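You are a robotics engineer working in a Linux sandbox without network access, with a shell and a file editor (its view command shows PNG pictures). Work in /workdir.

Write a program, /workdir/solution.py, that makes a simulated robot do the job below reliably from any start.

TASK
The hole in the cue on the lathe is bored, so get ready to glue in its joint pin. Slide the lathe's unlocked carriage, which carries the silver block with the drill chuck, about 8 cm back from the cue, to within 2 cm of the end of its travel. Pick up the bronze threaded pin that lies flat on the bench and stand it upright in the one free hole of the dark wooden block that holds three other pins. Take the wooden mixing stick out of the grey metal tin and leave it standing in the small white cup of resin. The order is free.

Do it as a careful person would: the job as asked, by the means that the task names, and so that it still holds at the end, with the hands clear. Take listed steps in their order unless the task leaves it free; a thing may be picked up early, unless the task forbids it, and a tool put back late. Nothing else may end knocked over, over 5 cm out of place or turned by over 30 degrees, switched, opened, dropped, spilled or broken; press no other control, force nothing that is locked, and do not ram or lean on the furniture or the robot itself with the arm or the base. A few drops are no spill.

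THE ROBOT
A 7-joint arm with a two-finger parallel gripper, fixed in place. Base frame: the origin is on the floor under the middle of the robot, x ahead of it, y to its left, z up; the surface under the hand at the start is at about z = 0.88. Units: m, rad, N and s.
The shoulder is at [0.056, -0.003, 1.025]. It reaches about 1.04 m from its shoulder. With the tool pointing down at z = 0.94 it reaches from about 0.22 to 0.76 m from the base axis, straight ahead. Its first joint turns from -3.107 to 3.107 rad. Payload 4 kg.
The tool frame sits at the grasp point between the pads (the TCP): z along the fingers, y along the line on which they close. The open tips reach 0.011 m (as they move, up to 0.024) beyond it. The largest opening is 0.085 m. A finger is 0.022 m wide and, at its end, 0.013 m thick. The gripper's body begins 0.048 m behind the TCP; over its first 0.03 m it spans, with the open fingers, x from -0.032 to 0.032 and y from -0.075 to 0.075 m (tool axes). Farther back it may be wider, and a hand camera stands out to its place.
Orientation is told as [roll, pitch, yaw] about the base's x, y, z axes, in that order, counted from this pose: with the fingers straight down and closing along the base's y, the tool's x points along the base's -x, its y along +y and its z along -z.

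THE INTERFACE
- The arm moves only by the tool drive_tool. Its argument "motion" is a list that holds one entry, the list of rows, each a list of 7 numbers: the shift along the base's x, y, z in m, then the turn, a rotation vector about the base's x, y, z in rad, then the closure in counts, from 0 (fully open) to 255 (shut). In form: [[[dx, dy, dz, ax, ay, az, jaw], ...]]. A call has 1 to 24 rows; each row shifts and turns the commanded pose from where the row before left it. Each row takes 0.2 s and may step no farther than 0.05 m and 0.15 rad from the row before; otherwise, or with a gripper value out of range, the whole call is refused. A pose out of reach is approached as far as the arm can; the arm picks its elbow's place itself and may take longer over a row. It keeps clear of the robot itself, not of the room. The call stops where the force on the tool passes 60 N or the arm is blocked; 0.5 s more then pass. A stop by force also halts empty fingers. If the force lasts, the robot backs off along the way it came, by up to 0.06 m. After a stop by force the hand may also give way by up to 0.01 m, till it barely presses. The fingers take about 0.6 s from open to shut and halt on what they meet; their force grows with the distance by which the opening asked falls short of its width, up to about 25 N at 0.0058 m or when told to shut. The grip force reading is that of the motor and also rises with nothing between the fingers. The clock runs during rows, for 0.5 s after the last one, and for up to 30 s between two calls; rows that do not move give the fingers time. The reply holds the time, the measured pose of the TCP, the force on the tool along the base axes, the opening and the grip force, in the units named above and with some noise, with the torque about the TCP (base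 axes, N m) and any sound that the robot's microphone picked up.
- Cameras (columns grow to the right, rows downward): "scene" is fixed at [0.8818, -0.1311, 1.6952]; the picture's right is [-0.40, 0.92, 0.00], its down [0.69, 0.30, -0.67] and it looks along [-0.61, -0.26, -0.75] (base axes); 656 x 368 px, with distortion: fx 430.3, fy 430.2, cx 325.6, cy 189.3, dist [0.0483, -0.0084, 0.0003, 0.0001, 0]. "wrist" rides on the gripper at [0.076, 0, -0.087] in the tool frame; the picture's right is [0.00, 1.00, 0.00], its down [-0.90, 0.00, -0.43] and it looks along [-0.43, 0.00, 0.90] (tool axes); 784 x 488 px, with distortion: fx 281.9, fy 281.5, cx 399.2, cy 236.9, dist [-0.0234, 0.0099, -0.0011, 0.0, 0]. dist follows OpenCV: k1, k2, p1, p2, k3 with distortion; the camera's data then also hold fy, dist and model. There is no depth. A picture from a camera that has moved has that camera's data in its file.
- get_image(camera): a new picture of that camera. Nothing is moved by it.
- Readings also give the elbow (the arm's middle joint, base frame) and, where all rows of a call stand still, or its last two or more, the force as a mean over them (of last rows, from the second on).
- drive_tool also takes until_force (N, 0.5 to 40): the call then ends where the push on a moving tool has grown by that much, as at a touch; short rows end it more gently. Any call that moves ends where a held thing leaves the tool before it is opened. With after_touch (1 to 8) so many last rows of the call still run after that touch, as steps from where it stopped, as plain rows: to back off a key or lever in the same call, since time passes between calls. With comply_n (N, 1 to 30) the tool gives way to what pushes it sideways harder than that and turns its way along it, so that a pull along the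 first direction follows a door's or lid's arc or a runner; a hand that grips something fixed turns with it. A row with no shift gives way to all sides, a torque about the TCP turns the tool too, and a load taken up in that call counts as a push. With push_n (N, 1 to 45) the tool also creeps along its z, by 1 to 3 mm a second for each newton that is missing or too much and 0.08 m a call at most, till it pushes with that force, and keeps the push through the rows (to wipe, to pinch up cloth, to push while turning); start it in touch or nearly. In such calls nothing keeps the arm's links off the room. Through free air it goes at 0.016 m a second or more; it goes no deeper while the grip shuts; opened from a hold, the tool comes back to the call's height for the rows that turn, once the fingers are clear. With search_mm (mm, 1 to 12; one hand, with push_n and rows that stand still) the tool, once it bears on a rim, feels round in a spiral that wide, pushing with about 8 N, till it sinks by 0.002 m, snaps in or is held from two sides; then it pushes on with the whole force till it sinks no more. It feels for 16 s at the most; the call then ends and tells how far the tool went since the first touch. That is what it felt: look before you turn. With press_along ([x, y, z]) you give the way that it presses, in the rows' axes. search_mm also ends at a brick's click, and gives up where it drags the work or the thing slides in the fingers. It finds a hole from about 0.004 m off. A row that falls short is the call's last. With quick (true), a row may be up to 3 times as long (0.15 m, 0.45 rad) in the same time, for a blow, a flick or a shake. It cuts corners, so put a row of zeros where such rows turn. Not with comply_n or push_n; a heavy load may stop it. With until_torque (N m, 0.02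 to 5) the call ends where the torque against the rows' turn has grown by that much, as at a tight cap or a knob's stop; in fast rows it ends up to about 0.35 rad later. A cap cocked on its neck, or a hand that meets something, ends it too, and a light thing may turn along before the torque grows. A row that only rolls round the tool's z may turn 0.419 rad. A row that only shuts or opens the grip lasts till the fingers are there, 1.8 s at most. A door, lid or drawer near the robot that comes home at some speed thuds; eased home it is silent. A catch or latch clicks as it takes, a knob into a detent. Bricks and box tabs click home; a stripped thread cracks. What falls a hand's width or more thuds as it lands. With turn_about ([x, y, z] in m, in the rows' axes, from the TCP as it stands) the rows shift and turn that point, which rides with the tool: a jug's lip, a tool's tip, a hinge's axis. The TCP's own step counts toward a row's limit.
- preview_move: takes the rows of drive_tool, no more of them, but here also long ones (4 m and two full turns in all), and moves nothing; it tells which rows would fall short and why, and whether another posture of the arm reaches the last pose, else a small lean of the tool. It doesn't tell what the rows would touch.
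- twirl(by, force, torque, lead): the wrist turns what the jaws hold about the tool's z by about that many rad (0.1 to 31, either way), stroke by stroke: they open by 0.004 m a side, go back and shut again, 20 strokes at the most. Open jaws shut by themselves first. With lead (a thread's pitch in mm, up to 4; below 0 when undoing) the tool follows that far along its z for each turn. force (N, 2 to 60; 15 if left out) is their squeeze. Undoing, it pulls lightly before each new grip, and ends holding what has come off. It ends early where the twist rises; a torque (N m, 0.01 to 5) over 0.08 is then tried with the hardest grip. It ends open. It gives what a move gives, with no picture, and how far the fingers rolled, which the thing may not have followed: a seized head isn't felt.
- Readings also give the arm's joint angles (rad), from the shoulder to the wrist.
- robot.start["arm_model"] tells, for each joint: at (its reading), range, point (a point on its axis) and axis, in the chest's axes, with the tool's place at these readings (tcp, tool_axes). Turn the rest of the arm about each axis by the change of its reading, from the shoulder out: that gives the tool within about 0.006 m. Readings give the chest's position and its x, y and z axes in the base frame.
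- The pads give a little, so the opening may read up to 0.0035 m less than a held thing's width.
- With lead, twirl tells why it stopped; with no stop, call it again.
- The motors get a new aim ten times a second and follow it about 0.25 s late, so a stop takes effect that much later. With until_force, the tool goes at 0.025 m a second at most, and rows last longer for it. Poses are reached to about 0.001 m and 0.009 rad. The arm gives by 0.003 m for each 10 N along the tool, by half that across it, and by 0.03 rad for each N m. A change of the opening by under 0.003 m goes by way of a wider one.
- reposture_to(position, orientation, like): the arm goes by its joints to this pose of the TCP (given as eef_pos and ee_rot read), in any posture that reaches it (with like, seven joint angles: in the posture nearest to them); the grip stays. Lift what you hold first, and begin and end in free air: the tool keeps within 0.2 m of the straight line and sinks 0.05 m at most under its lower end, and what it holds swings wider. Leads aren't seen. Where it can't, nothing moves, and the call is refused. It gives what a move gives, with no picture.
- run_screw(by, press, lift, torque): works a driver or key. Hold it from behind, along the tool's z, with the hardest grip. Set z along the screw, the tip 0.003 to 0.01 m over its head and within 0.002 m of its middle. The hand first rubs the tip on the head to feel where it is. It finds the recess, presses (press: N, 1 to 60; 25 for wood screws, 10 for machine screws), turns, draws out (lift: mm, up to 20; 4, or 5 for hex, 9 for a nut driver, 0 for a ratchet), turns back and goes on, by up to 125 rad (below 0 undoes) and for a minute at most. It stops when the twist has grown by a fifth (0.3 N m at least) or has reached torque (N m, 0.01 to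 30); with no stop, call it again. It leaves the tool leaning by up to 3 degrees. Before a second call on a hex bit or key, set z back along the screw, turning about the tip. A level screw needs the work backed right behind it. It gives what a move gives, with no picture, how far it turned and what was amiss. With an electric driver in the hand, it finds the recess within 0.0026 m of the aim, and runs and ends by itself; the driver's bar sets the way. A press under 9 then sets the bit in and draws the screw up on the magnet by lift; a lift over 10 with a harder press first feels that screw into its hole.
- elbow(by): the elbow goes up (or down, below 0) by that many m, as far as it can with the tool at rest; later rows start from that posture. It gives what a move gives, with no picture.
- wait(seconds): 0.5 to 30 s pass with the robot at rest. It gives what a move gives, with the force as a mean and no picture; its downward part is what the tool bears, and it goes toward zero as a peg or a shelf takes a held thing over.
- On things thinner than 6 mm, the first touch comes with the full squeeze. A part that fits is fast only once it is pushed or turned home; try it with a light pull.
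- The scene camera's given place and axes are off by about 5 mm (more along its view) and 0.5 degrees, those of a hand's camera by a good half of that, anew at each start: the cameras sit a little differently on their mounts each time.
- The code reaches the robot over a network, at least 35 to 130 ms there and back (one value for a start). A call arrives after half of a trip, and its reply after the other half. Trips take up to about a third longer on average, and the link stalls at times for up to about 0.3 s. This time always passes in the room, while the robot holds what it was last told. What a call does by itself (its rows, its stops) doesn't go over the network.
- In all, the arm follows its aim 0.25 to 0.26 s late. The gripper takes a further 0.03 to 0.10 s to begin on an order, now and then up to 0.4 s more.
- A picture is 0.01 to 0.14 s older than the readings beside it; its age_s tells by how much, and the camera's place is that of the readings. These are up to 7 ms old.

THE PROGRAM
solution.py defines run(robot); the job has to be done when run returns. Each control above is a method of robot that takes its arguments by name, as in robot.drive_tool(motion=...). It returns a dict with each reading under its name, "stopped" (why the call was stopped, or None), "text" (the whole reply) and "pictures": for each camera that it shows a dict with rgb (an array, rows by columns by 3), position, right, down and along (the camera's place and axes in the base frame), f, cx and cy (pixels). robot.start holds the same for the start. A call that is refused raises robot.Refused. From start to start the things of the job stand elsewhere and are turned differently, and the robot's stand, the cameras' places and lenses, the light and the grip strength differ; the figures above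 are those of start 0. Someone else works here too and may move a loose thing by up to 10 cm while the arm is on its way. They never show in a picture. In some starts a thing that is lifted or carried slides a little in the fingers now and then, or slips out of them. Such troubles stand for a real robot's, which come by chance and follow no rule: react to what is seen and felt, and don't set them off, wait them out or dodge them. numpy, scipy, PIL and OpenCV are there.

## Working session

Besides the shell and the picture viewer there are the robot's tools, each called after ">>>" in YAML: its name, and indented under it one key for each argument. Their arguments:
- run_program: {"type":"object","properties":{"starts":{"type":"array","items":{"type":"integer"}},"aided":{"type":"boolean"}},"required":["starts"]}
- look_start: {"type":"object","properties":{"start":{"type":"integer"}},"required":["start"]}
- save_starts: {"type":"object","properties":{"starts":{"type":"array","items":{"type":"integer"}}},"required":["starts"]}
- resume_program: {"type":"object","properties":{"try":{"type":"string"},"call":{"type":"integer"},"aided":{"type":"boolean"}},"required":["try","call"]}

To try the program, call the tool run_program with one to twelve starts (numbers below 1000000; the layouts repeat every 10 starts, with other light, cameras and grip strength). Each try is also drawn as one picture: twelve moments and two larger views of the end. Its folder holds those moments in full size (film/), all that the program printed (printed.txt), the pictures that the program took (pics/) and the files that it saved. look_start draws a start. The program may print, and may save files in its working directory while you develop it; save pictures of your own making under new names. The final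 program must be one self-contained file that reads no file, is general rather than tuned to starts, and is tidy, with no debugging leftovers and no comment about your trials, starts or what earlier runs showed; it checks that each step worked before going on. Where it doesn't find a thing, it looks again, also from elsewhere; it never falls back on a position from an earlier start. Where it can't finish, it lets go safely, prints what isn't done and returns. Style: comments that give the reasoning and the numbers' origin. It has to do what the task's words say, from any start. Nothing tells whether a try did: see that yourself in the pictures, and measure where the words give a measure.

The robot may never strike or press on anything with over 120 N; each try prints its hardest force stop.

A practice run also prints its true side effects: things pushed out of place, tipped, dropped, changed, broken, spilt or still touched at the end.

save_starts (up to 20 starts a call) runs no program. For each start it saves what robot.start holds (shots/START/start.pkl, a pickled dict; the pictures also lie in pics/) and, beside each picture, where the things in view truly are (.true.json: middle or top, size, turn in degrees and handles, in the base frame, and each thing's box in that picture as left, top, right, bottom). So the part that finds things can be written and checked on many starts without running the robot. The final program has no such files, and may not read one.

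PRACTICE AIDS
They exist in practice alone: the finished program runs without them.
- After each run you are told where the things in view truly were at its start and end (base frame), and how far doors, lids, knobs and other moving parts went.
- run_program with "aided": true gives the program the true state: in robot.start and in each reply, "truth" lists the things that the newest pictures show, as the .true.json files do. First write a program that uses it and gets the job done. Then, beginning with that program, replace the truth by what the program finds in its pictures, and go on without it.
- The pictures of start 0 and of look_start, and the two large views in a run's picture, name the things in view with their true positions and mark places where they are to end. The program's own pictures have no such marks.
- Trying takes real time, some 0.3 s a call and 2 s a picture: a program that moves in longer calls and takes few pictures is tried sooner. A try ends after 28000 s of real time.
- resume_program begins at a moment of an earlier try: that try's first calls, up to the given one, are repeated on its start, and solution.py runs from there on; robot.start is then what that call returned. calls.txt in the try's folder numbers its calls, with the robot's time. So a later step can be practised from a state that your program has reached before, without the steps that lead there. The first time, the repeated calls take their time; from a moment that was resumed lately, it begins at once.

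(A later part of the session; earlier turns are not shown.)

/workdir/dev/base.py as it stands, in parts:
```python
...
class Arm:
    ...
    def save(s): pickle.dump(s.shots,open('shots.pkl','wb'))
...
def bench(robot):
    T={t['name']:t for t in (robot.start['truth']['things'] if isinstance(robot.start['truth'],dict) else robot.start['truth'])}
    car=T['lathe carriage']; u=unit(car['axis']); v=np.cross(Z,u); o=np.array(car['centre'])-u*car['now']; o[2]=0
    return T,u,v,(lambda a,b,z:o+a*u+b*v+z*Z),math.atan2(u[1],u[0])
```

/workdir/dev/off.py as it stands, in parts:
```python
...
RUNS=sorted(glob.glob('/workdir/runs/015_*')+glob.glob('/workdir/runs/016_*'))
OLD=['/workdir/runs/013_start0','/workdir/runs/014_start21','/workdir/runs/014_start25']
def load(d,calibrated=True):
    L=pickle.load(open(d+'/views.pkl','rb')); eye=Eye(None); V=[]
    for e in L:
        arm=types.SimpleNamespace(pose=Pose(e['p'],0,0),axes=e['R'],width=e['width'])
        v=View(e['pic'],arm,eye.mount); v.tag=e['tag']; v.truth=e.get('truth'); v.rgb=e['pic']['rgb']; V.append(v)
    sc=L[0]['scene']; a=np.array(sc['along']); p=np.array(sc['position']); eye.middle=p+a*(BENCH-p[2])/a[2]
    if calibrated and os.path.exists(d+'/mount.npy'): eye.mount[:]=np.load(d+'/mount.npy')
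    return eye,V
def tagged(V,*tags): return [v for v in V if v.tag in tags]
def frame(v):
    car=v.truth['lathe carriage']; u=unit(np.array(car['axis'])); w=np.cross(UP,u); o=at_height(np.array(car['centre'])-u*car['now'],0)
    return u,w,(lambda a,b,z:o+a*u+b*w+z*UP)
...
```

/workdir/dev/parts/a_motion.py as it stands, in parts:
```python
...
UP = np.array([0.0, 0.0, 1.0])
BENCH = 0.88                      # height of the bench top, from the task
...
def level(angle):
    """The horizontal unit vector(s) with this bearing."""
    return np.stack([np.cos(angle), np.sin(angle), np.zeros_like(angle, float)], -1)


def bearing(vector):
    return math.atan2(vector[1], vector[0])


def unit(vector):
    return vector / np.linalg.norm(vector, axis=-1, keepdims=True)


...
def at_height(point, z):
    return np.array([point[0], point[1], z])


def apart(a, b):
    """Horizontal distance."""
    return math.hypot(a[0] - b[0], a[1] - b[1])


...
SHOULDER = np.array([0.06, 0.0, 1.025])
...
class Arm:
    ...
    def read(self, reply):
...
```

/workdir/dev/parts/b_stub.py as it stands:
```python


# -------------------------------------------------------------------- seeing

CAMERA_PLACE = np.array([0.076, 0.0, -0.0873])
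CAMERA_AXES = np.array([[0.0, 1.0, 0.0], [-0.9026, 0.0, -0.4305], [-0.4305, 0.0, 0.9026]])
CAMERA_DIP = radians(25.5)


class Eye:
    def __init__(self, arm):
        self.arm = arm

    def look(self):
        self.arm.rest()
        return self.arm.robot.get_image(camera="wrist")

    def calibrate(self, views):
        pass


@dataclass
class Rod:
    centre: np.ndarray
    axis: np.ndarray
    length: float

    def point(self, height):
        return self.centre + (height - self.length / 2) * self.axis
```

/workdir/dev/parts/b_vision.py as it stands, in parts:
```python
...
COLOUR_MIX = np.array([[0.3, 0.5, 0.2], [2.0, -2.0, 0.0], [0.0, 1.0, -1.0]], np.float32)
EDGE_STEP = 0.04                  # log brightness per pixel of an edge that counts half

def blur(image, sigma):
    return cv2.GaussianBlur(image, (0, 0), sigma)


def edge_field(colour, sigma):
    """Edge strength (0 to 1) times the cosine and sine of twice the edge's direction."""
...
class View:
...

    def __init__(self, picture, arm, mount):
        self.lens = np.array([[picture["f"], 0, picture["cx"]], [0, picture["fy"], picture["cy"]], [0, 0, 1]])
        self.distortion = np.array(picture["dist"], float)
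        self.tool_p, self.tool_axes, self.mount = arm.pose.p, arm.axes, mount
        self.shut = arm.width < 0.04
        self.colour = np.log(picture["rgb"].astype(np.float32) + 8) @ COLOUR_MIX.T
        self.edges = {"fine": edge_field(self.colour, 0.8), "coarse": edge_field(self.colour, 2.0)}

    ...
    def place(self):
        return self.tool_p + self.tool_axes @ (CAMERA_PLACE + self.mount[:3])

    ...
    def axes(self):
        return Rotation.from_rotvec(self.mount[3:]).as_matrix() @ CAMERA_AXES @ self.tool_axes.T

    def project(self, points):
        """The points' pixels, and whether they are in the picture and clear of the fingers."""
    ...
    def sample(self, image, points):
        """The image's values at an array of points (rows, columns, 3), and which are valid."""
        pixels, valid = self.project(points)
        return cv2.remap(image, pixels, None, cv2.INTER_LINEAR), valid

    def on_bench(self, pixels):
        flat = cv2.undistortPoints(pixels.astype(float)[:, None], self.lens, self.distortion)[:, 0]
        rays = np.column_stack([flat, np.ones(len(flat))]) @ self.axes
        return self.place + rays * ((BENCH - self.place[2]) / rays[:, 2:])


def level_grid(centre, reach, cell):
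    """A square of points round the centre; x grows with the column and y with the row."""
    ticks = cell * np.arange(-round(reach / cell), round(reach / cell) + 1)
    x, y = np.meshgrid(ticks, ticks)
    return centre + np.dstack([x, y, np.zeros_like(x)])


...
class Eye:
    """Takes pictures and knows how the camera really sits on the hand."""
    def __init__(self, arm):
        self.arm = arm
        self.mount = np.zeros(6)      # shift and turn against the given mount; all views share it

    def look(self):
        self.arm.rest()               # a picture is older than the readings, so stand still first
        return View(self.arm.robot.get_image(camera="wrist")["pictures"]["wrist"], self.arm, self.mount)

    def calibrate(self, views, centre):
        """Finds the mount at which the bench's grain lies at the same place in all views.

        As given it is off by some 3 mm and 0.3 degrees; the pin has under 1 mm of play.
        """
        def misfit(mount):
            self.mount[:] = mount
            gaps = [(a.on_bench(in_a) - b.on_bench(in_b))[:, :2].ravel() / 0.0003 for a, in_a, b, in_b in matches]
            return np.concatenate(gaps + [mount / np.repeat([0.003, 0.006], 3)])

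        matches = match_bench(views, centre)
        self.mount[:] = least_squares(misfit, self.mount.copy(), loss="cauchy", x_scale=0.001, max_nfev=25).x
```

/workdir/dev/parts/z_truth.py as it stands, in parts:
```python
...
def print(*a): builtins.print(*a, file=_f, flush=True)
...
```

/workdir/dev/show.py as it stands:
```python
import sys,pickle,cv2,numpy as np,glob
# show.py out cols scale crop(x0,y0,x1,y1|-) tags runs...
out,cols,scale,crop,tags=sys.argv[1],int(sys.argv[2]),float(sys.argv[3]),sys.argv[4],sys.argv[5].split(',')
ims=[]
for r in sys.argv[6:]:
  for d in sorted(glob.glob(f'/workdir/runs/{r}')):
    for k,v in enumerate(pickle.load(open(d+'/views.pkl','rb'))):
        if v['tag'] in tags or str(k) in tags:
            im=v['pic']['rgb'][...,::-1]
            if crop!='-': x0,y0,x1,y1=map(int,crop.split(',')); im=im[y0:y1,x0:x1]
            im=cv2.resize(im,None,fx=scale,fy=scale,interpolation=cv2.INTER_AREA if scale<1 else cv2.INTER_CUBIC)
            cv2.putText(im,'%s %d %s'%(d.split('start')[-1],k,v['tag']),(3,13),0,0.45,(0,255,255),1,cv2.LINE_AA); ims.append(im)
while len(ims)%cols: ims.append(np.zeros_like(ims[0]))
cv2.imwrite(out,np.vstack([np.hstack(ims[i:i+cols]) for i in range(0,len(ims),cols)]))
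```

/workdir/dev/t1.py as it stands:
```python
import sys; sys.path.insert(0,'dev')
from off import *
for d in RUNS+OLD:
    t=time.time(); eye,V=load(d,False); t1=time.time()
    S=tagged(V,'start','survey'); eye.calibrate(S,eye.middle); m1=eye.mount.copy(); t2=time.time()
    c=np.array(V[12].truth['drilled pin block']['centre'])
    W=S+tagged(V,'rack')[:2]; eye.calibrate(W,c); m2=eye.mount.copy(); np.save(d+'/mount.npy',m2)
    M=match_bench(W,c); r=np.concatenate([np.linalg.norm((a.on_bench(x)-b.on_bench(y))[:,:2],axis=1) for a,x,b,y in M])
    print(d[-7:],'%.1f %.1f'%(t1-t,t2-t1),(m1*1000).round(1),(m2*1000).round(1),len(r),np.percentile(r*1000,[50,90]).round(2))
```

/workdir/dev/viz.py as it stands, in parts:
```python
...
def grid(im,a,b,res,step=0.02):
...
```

View /workdir/dev/m1.png

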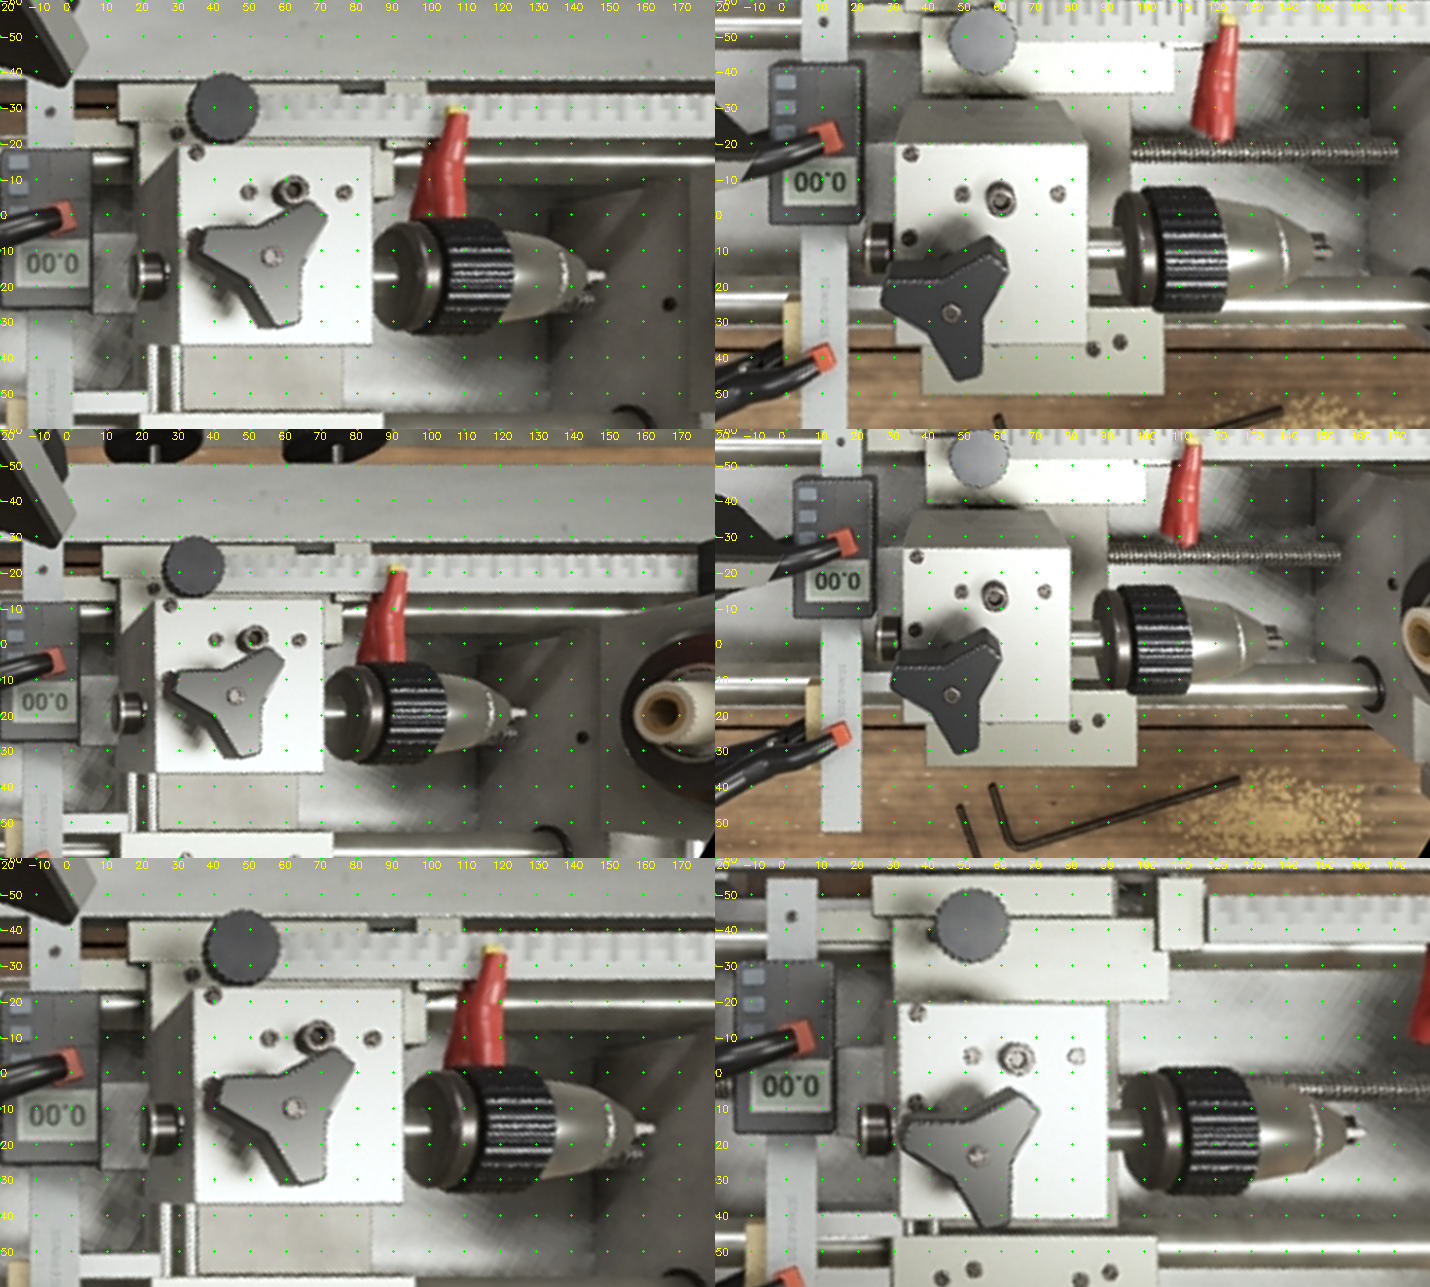

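```bash
cd /workdir
python - <<'E'
p='dev/parts/b_vision.py'; s=open(p).read()
s=s.replace('''    def __init__(self, picture, arm, mount):''','''    def __init__(self, picture, arm, eye):''').replace("arm.axes, mount\n","arm.axes, eye\n").replace("self.tool_axes, self.mount =","self.tool_axes, self.eye =")
s=s.replace("CAMERA_PLACE + self.mount[:3]","CAMERA_PLACE + self.eye.mount[:3]").replace("from_rotvec(self.mount[3:])","from_rotvec(self.eye.mount[3:])")
s=s.replace('self.arm, self.mount)','self.arm, self)').replace("self.mount[:] = mount","self.mount = mount").replace("self.mount[:] = least_squares(misfit, self.mount.copy(),","self.mount = least_squares(misfit, self.mount,")
s=s.replace('''against the given mount; all views share it
''','''against the given mount
        self.bench_colour = np.zeros(3, np.float32)
''')
s=s.replace('''    def on_bench(self''','''    def tones(self, colours):
        """Colours as differences from the bench's, squashed to between -1 and 1."""
        return np.tanh((colours - self.eye.bench_colour) / TONE_STEP)

    def on_bench(self''')
s=s.replace('''EDGE_STEP =''','''TONE_STEP = np.array([0.8, 0.35, 0.25], np.float32)   # about the bench's difference from white
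EDGE_STEP =''')
s+='''        samples = [view.sample(view.colour, level_grid(at_height(centre, BENCH), 0.15, 0.01)) for view in views]
        self.bench_colour = np.median(np.vstack([colours[valid] for colours, valid in samples]), axis=0)
'''
open(p,'w').write(s)
p='dev/off.py'; s=open(p).read()
s=s.replace("arm,eye.mount)","arm,eye)").replace("eye.mount[:]=np.load(d+'/mount.npy')","x=np.load(d+'/mount.npy'); eye.mount=x[:6]; eye.bench_colour=x[6:].astype(np.float32)")
open(p,'w').write(s)
p='dev/t1.py'; s=open(p).read()
s=s.replace("np.save(d+'/mount.npy',m2)","np.save(d+'/mount.npy',np.r_[m2,eye.bench_colour])").replace("(m1*1000).round(1),(m2*1000).round(1),len(r),","eye.bench_colour,")
open(p,'w').write(s)
E
cat > dev/parts/b_find.py <<'E'


# ------------------------------------------------------- what things look like

# Sizes, measured in calibrated close-ups.
PIN_LENGTH, PIN_RADIUS = 0.076, 0.00465
STICK_LENGTH, STICK_WIDTH = 0.140, 0.012
RACK_HEIGHT, RACK_HALF = 0.028, (0.058, 0.022)       # the "rack" is the wooden pin block
HOLE_DEPTH, HOLE_RADIUS, HOLE_PLACES = 0.021, 0.0055, (-0.039, -0.013, 0.013, 0.039)
PIN_RISE = PIN_LENGTH - HOLE_DEPTH                   # of a standing pin over the rack
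CUP_HEIGHT, TIN_HEIGHT, POT_RADIUS, POT_FLOOR = 0.051, 0.070, 0.027, 0.004
BLOCK_HEIGHT, BLOCK_HALF = 0.193, (0.027, 0.028)     # the carriage's silver block

# A model has one row for each feature: its place, the direction of the edge there,
# and the weights of that edge, of brightness, of redness and of yellowness.


def features(points, along=(0, 0, 0), edge=0.0, tone=(0, 0, 0)):
    """Rows of a model that share the given weights between them."""
    points = np.array(points, float).reshape(-1, 3)
    weights = np.tile([edge, *tone], (len(points), 1)) / len(points)
    return np.hstack([points, np.broadcast_to(along, points.shape), weights])


def line(start, end, count, **weights):
    weights.setdefault("along", unit(np.subtract(end, start)))
    return features(np.linspace(start, end, count), **weights)


def ring(centre, radius, count, **weights):
    angles = np.arange(count) * math.tau / count
    return features(centre + radius * level(angles), along=level(angles + math.pi / 2), **weights)


def rectangle(half, count, edge):
    x, y = half
    return np.vstack([line((0.003 - x, side * y, 0), (x - 0.003, side * y, 0), count, edge=edge / 4) for side in (1, -1)]
                     + [line((side * x, 0.003 - y, 0), (side * x, y - 0.003, 0), count, edge=edge / 4) for side in (1, -1)])


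def rails(y, z, count, **weights):
    """Two lines along a rod, at this distance on either side of its axis."""
    return np.vstack([line((0, side, z[0]), (0, side, z[1]), count, **weights) for side in (y, -y)])


def standing_pin(x):
    """Seen from above, a pin's top is a bright ring round its domed end."""
    return np.vstack([ring((x, 0, PIN_RISE - 0.002), 0.0045, 8, edge=1.0),
                      ring((x, 0, PIN_RISE - 0.002), 0.002, 3, tone=(0.3, 0, 0))])


# The pots, the rack and the silver block have their origin in the middle of the top.
CUP = np.vstack([ring((0, 0, 0), POT_RADIUS, 32, edge=1.0),
                 ring((0, 0, 0), 0.022, 12, tone=(0.3, -0.3, 0)),
                 ring((0, 0, 0), 0.036, 12, tone=(-0.15, 0.15, 0))])
TIN = np.vstack([ring((0, 0, 0), POT_RADIUS - 0.0007, 32, edge=1.0),
                 ring((0, 0, 0), 0.018, 12, tone=(-0.3, -0.3, 0)),
                 ring((0, 0, 0), 0.036, 12, tone=(0.15, 0.15, 0))])
RACK = np.vstack([rectangle(RACK_HALF, 10, edge=1.0)]
                 + [standing_pin(x) * np.repeat([1, 0.25], [6, 4]) for x in HOLE_PLACES])
HOLE = np.vstack([ring((0, 0, 0), HOLE_RADIUS, 20, edge=1.0),
                  ring((0, 0, 0), 0.003, 6, tone=(-1.0, 0, 0)),
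                  ring((0, 0, 0), 0.009, 8, tone=(1.0, 0, 0))])
# x points along the chuck to the cue.
BLOCK = np.vstack([
    rectangle(BLOCK_HALF, 10, edge=1.0),
    line((0.019, -0.020, 0), (0.019, 0.022, 0), 6, tone=(0.25, -0.1, 0)),        # bare silver
    line((-0.018, 0.022, 0), (0.012, 0.022, 0), 4, tone=(0.25, -0.1, 0)),
    ring((-0.011, -0.006, 0.027), 0.006, 6, tone=(-0.25, 0, 0)),                 # dark lock knob
    features([(x, y, 0) for x in (0.054, 0.062) for y in (-0.016, -0.008, 0)], tone=(-0.25, 0, 0)),   # black chuck
    line((0.069, -0.016, 0), (0.069, 0.001, 0), 4, edge=0.15),
])
# Rods have their origin in the middle; z points to the top, which is the pin's domed end.
ACROSS = (0, 1, 0)
PIN_OUTLINE = np.vstack([
    rails(0.0035, (-0.036, 0.034), 14, edge=0.5),
    rails(0.0035, (0.044, 0.056), 3, edge=-0.15), rails(0.0035, (-0.056, -0.044), 3, edge=-0.15),
    rails(0.013, (-0.036, 0.034), 6, edge=-0.2),
    features([(0, 0, -0.038), (0, 0, 0.037)], along=ACROSS, edge=0.15)])
PIN = np.vstack([
    rails(0.0015, (-0.036, -0.019), 8, along=ACROSS, edge=0.1),                 # thread
    rails(0.0015, (-0.015, -0.004), 4, edge=0.1),                                # smooth shank
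    rails(0.0015, (0.001, 0.032), 14, along=ACROSS, edge=0.15),                  # thread
    rails(0.0044, (-0.036, 0.032), 20, edge=0.3),
    line((0, -0.003, -0.038), (0, 0.003, -0.038), 4, edge=0.1),
    line((0, -0.0015, 0.038), (0, 0.0015, 0.038), 3, edge=0.05),
    rails(0.0015, (-0.044, -0.041), 2, along=ACROSS, edge=-0.05)])


def stick_model(lowest):
    span = (lowest, STICK_LENGTH / 2 - 0.004)
    return np.vstack([
        rails(STICK_WIDTH / 2, span, 16, edge=0.45),
        line((0, -0.003, STICK_LENGTH / 2), (0, 0.003, STICK_LENGTH / 2), 4, edge=0.1),
        rails(0.003, span, 8, tone=(0.2, -0.3, 0.1)),
        rails(0.010, span, 8, tone=(-0.2, 0.3, -0.1))])


STICK = stick_model(0.004 - STICK_LENGTH / 2)
STICK_TOP = stick_model(0.002)    # the half that stands out of a pot


# ------------------------------------------------------------ finding things

@dataclass
class Find:
    """Where a model fits: its origin, its z-y-z Euler angles, and how well."""
    centre: np.ndarray
    yaw: float = 0.0
    lean: float = 0.0
    twist: float = 0.0
    score: float = 0.0

    @property
    def state(self):
        return np.array([*self.centre, self.yaw, self.lean, self.twist])

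    @property
    def axes(self):
        return Rotation.from_euler("ZYZ", self.state[3:]).as_matrix()

    def point(self, x=0.0, z=0.0):
        return self.centre + self.axes @ [x, 0.0, z]


def scores(model, views, states, scale="fine"):
    """How well the model fits the views in each state. Only what is in sight counts."""
    frames = Rotation.from_euler("ZYZ", states[:, 3:]).as_matrix().transpose(0, 2, 1)
    points = model[:, :3] @ frames + states[:, None, :3]
    ahead = points + 0.001 * model[:, 3:6] @ frames
    share = np.abs(model[:, 6:]).sum(1) / np.abs(model[:, 6:]).sum()
    total, seen = 0.0, 0.0
    for view in views:
        pixels, valid = view.project(points)
        if not valid.any():
            continue
        dx, dy = np.moveaxis(view.project(ahead)[0] - pixels, -1, 0)
        edges = cv2.remap(view.edges[scale], pixels, None, cv2.INTER_LINEAR)
        agreement = (edges[..., 0] * (dx * dx - dy * dy) + edges[..., 1] * 2 * dx * dy) / (dx * dx + dy * dy + 1e-9)
        tones = view.tones(cv2.remap(view.colour, pixels, None, cv2.INTER_LINEAR))
        total = total + ((agreement * model[:, 6] + (tones * model[:, 7:]).sum(-1)) * valid).sum(1)
        seen = seen + valid @ share
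    return np.zeros(len(states)) + total / np.maximum(seen, 0.8)


def refine(model, views, guess, spread, rounds=8):
    """The best fit near the guess: draws states, keeps the best tenth and draws round those."""
    random = np.random.default_rng(0)
    mean, scatter = guess.state, np.diag(spread)
    for k in range(rounds):
        states = mean + random.standard_normal((200, len(scatter))) @ scatter
        states[0] = mean
        best = states[np.argsort(-scores(model, views, states, "coarse" if k < 2 else "fine"))[:20]]
        scatter = (best - mean) / math.sqrt(len(best))
        mean = best.mean(0)
    return Find(mean[:3], *mean[3:], score=scores(model, views, mean[None])[0])


def flat_spread(shift, turn=0.0):
    """The spread for a thing that can only slide and turn on the bench."""
    return [shift, shift, 0.0, radians(turn), 0.0, 0.0]


class Overlay:
    """Views laid over each other on level planes: only what is at a plane's height stays sharp."""
    CELL, BORDER = 0.002, 42

    def __init__(self, views, centre, reach):
        self.views, self.planes = views, {}
        self.grid = level_grid(at_height(centre, 0.0), reach + self.BORDER * self.CELL, self.CELL)

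    def plane(self, z):
        """The two parts of the edge field and the three tones, as means over the views."""
        key = round(z, 3)
        if key not in self.planes:
            total, count = 0.0, 0.0
            for view in self.views:
                colours, valid = view.sample(view.colour, self.grid + z * UP)
                valid = cv2.erode(valid.astype(np.float32), np.ones((5, 5)))
                total = total + np.dstack([edge_field(colours, 0.8), view.tones(colours)]) * valid[..., None]
                count = count + valid
            self.planes[key] = cv2.split(blur(total / (count + 0.5)[..., None], 0.8))
        return self.planes[key]

    def search(self, model, z, yaws, lean=0.0, count=5):
        """The likeliest places of the model, whose origin is at this height."""
        size = len(self.grid) - 2 * self.BORDER
        best, best_yaw = np.full((size, size), -9.0, np.float32), np.zeros((size, size))
        for yaw in yaws:
            axes = Find(np.zeros(3), yaw, lean).axes
            total = np.zeros((size, size), np.float32)
            for point, along, (edge, *tone) in zip(model[:, :3] @ axes.T, model[:, 3:6] @ axes.T, model[:, 6:].tolist()):
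                column, row = (self.BORDER + np.round(point[:2] / self.CELL)).astype(int)
                double = 2 * bearing(along)
                for weight, image in zip([edge * math.cos(double), edge * math.sin(double), *tone], self.plane(z + point[2])):
                    if abs(weight) > 1e-5:
                        cv2.scaleAdd(image[row:row + size, column:column + size], weight, total, total)
            best_yaw[total > best] = yaw
            best = np.maximum(best, total)
        finds = []
        for _ in range(count):
            _, score, _, (column, row) = cv2.minMaxLoc(best)
            finds.append(Find(self.grid[row + self.BORDER, column + self.BORDER] + z * UP, best_yaw[row, column], lean, score=score))
            cv2.circle(best, (column, row), 12, -9.0, -1)
        return finds
E
python dev/t1.py | cut -c1-80; cat > dev/t3.py <<'E'
import sys; sys.path.insert(0,'dev')
from off import *
half=np.radians(np.arange(0,180,7.5)); full=np.radians(np.arange(0,360,7.5))
which=sys.argv[1].split(',')
for d in RUNS+OLD:
    eye,V=load(d); S=tagged(V,'start','survey'); T=V[-1].truth|V[len(S)+2].truth|V[len(S)-1].truth; u,w,L=frame(V[0])
    O=Overlay(S,SHOULDER+0.42*level(bearing(eye.middle)),0.66); t=time.time(); out=[]
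    for name,model,z,yaws,lean,true in [('cup',CUP,CUP_HEIGHT,[0],0,T['mixing cup']['centre']),('tin',TIN,TIN_HEIGHT,[0],0,L(-.308,-.191,0)),('rack',RACK,RACK_HEIGHT,half,0,L(-.438,.009,0)),('pin',PIN_OUTLINE,PIN_RADIUS,half,math.pi/2,L(-.598,.031,0)),('block',BLOCK,BLOCK_HEIGHT,full,0,L(.0572,-.0084,0))]:
        if name not in which: continue
        F=O.search(model,BENCH+z,yaws,lean,8)
        k=[i for i,f in enumerate(F) if apart(f.centre,true)<0.012]; other=[f for f in F if apart(f.centre,true)>=0.03]
        out.append('%s #%s %.2f/%.2f (%.2f,%.2f)'%(name,k[:1],F[k[0]].score if k else 0,other[0].score,(other[0].centre-L(0,0,0))@u,(other[0].centre-L(0,0,0))@w))
    print(d[-2:],' | '.join(out),'%.0fs'%(time.time()-t))
E
python dev/t3.py cup,tin,rack,pin,block
```

```text
start22 4.6 1.8 [4.944 0.346 0.184] [0.39 1.35]
start26 4.8 2.4 [4.822 0.386 0.22 ] [0.35 1.16]
start23 4.8 2.1 [5.085 0.28  0.186] [0.53 1.8 ]
start24 4.7 1.6 [4.791 0.328 0.214] [0.55 2.16]
start27 4.8 1.8 [4.979 0.35  0.212] [0.45 2.56]
start28 3.9 1.2 [4.77  0.43  0.203] [0.45 1.37]
start29 3.9 1.8 [4.98  0.294 0.21 ] [0.45 1.5 ]
_start0 3.3 1.4 [5.134 0.422 0.249] [0.57 2.49]
start21 3.6 0.6 [4.994 0.438 0.25 ] [0.4  3.12]
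start25 5.5 0.7 [4.945 0.392 0.191] [0.49 1.79]
22 cup #[0] 0.85/0.41 (-1.15,-0.59) | tin #[0] 0.82/0.52 (-0.78,0.24) | rack #[0] 0.37/0.33 (-0.48,-0.17) | pin #[1] 0.55/0.68 (0.06,-0.23) | block #[0] 0.56/0.56 (-0.15,-0.28) 21s
26 cup #[0] 0.87/0.48 (-0.70,-0.50) | tin #[0] 0.83/0.47 (-0.62,0.13) | rack #[0] 0.49/0.35 (-1.01,-0.55) | pin #[1] 0.62/0.67 (0.06,-0.23) | block #[0] 0.81/0.60 (0.13,-0.22) 18s
23 cup #[0] 0.77/0.46 (-0.57,-0.51) | tin #[0] 0.84/0.54 (-0.69,0.00) | rack #[0] 0.51/0.33 (-0.48,-0.17) | pin #[2] 0.53/0.65 (0.06,-0.23) | block #[0] 0.79/0.58 (0.32,0.01) 16s
24 cup #[0] 0.84/0.47 (-0.57,-0.50) | tin #[0] 0.85/0.50 (0.20,-0.03) | rack #[0] 0.46/0.36 (-0.81,-0.14) | pin #[0] 0.63/0.54 (-0.99,-0.14) | block #[0] 0.86/0.61 (0.34,-0.12) 16s
27 cup #[0] 0.81/0.45 (-0.69,-0.50) | tin #[0] 0.84/0.51 (-0.71,0.15) | rack #[0] 0.41/0.34 (-0.77,-0.17) | pin #[0] 0.59/0.57 (0.06,-0.22) | block #[0] 0.69/0.57 (-0.85,-0.23) 19s
28 cup #[0] 0.84/0.47 (-0.69,-0.50) | tin #[0] 0.80/0.42 (-0.21,-0.30) | rack #[0] 0.46/0.36 (-0.81,-0.14) | pin #[1] 0.61/0.65 (0.06,-0.23) | block #[0] 0.93/0.65 (0.25,-0.27) 20s
29 cup #[0] 0.79/0.45 (-0.69,-0.50) | tin #[0] 0.79/0.57 (-0.85,0.28) | rack #[0] 0.48/0.35 (-0.48,-0.16) | pin #[0] 0.64/0.63 (0.06,-0.23) | block #[1] 0.78/0.85 (-0.23,-0.29) 18s
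t0 cup #[0] 0.83/0.41 (-0.57,-0.49) | tin #[0] 0.78/0.50 (-0.38,-0.07) | rack #[0] 0.42/0.33 (-0.11,0.08) | pin #[2] 0.56/0.59 (-0.69,-0.25) | block #[0] 0.75/0.55 (-0.21,-0.23) 13s
21 cup #[0] 0.71/0.45 (-0.70,-0.51) | tin #[0] 0.80/0.61 (-0.68,0.01) | rack #[0] 0.57/0.34 (-0.48,-0.17) | pin #[] 0.00/0.67 (0.06,-0.23) | block #[0] 0.96/0.64 (0.31,-0.00) 11s
25 cup #[0] 0.76/0.46 (-0.70,-0.51) | tin #[0] 0.82/0.64 (-0.54,0.08) | rack #[0] 0.54/0.39 (-0.09,-0.05) | pin #[5] 0.49/0.74 (0.06,-0.23) | block #[0] 0.92/0.62 (-0.17,-0.28) 12s
```

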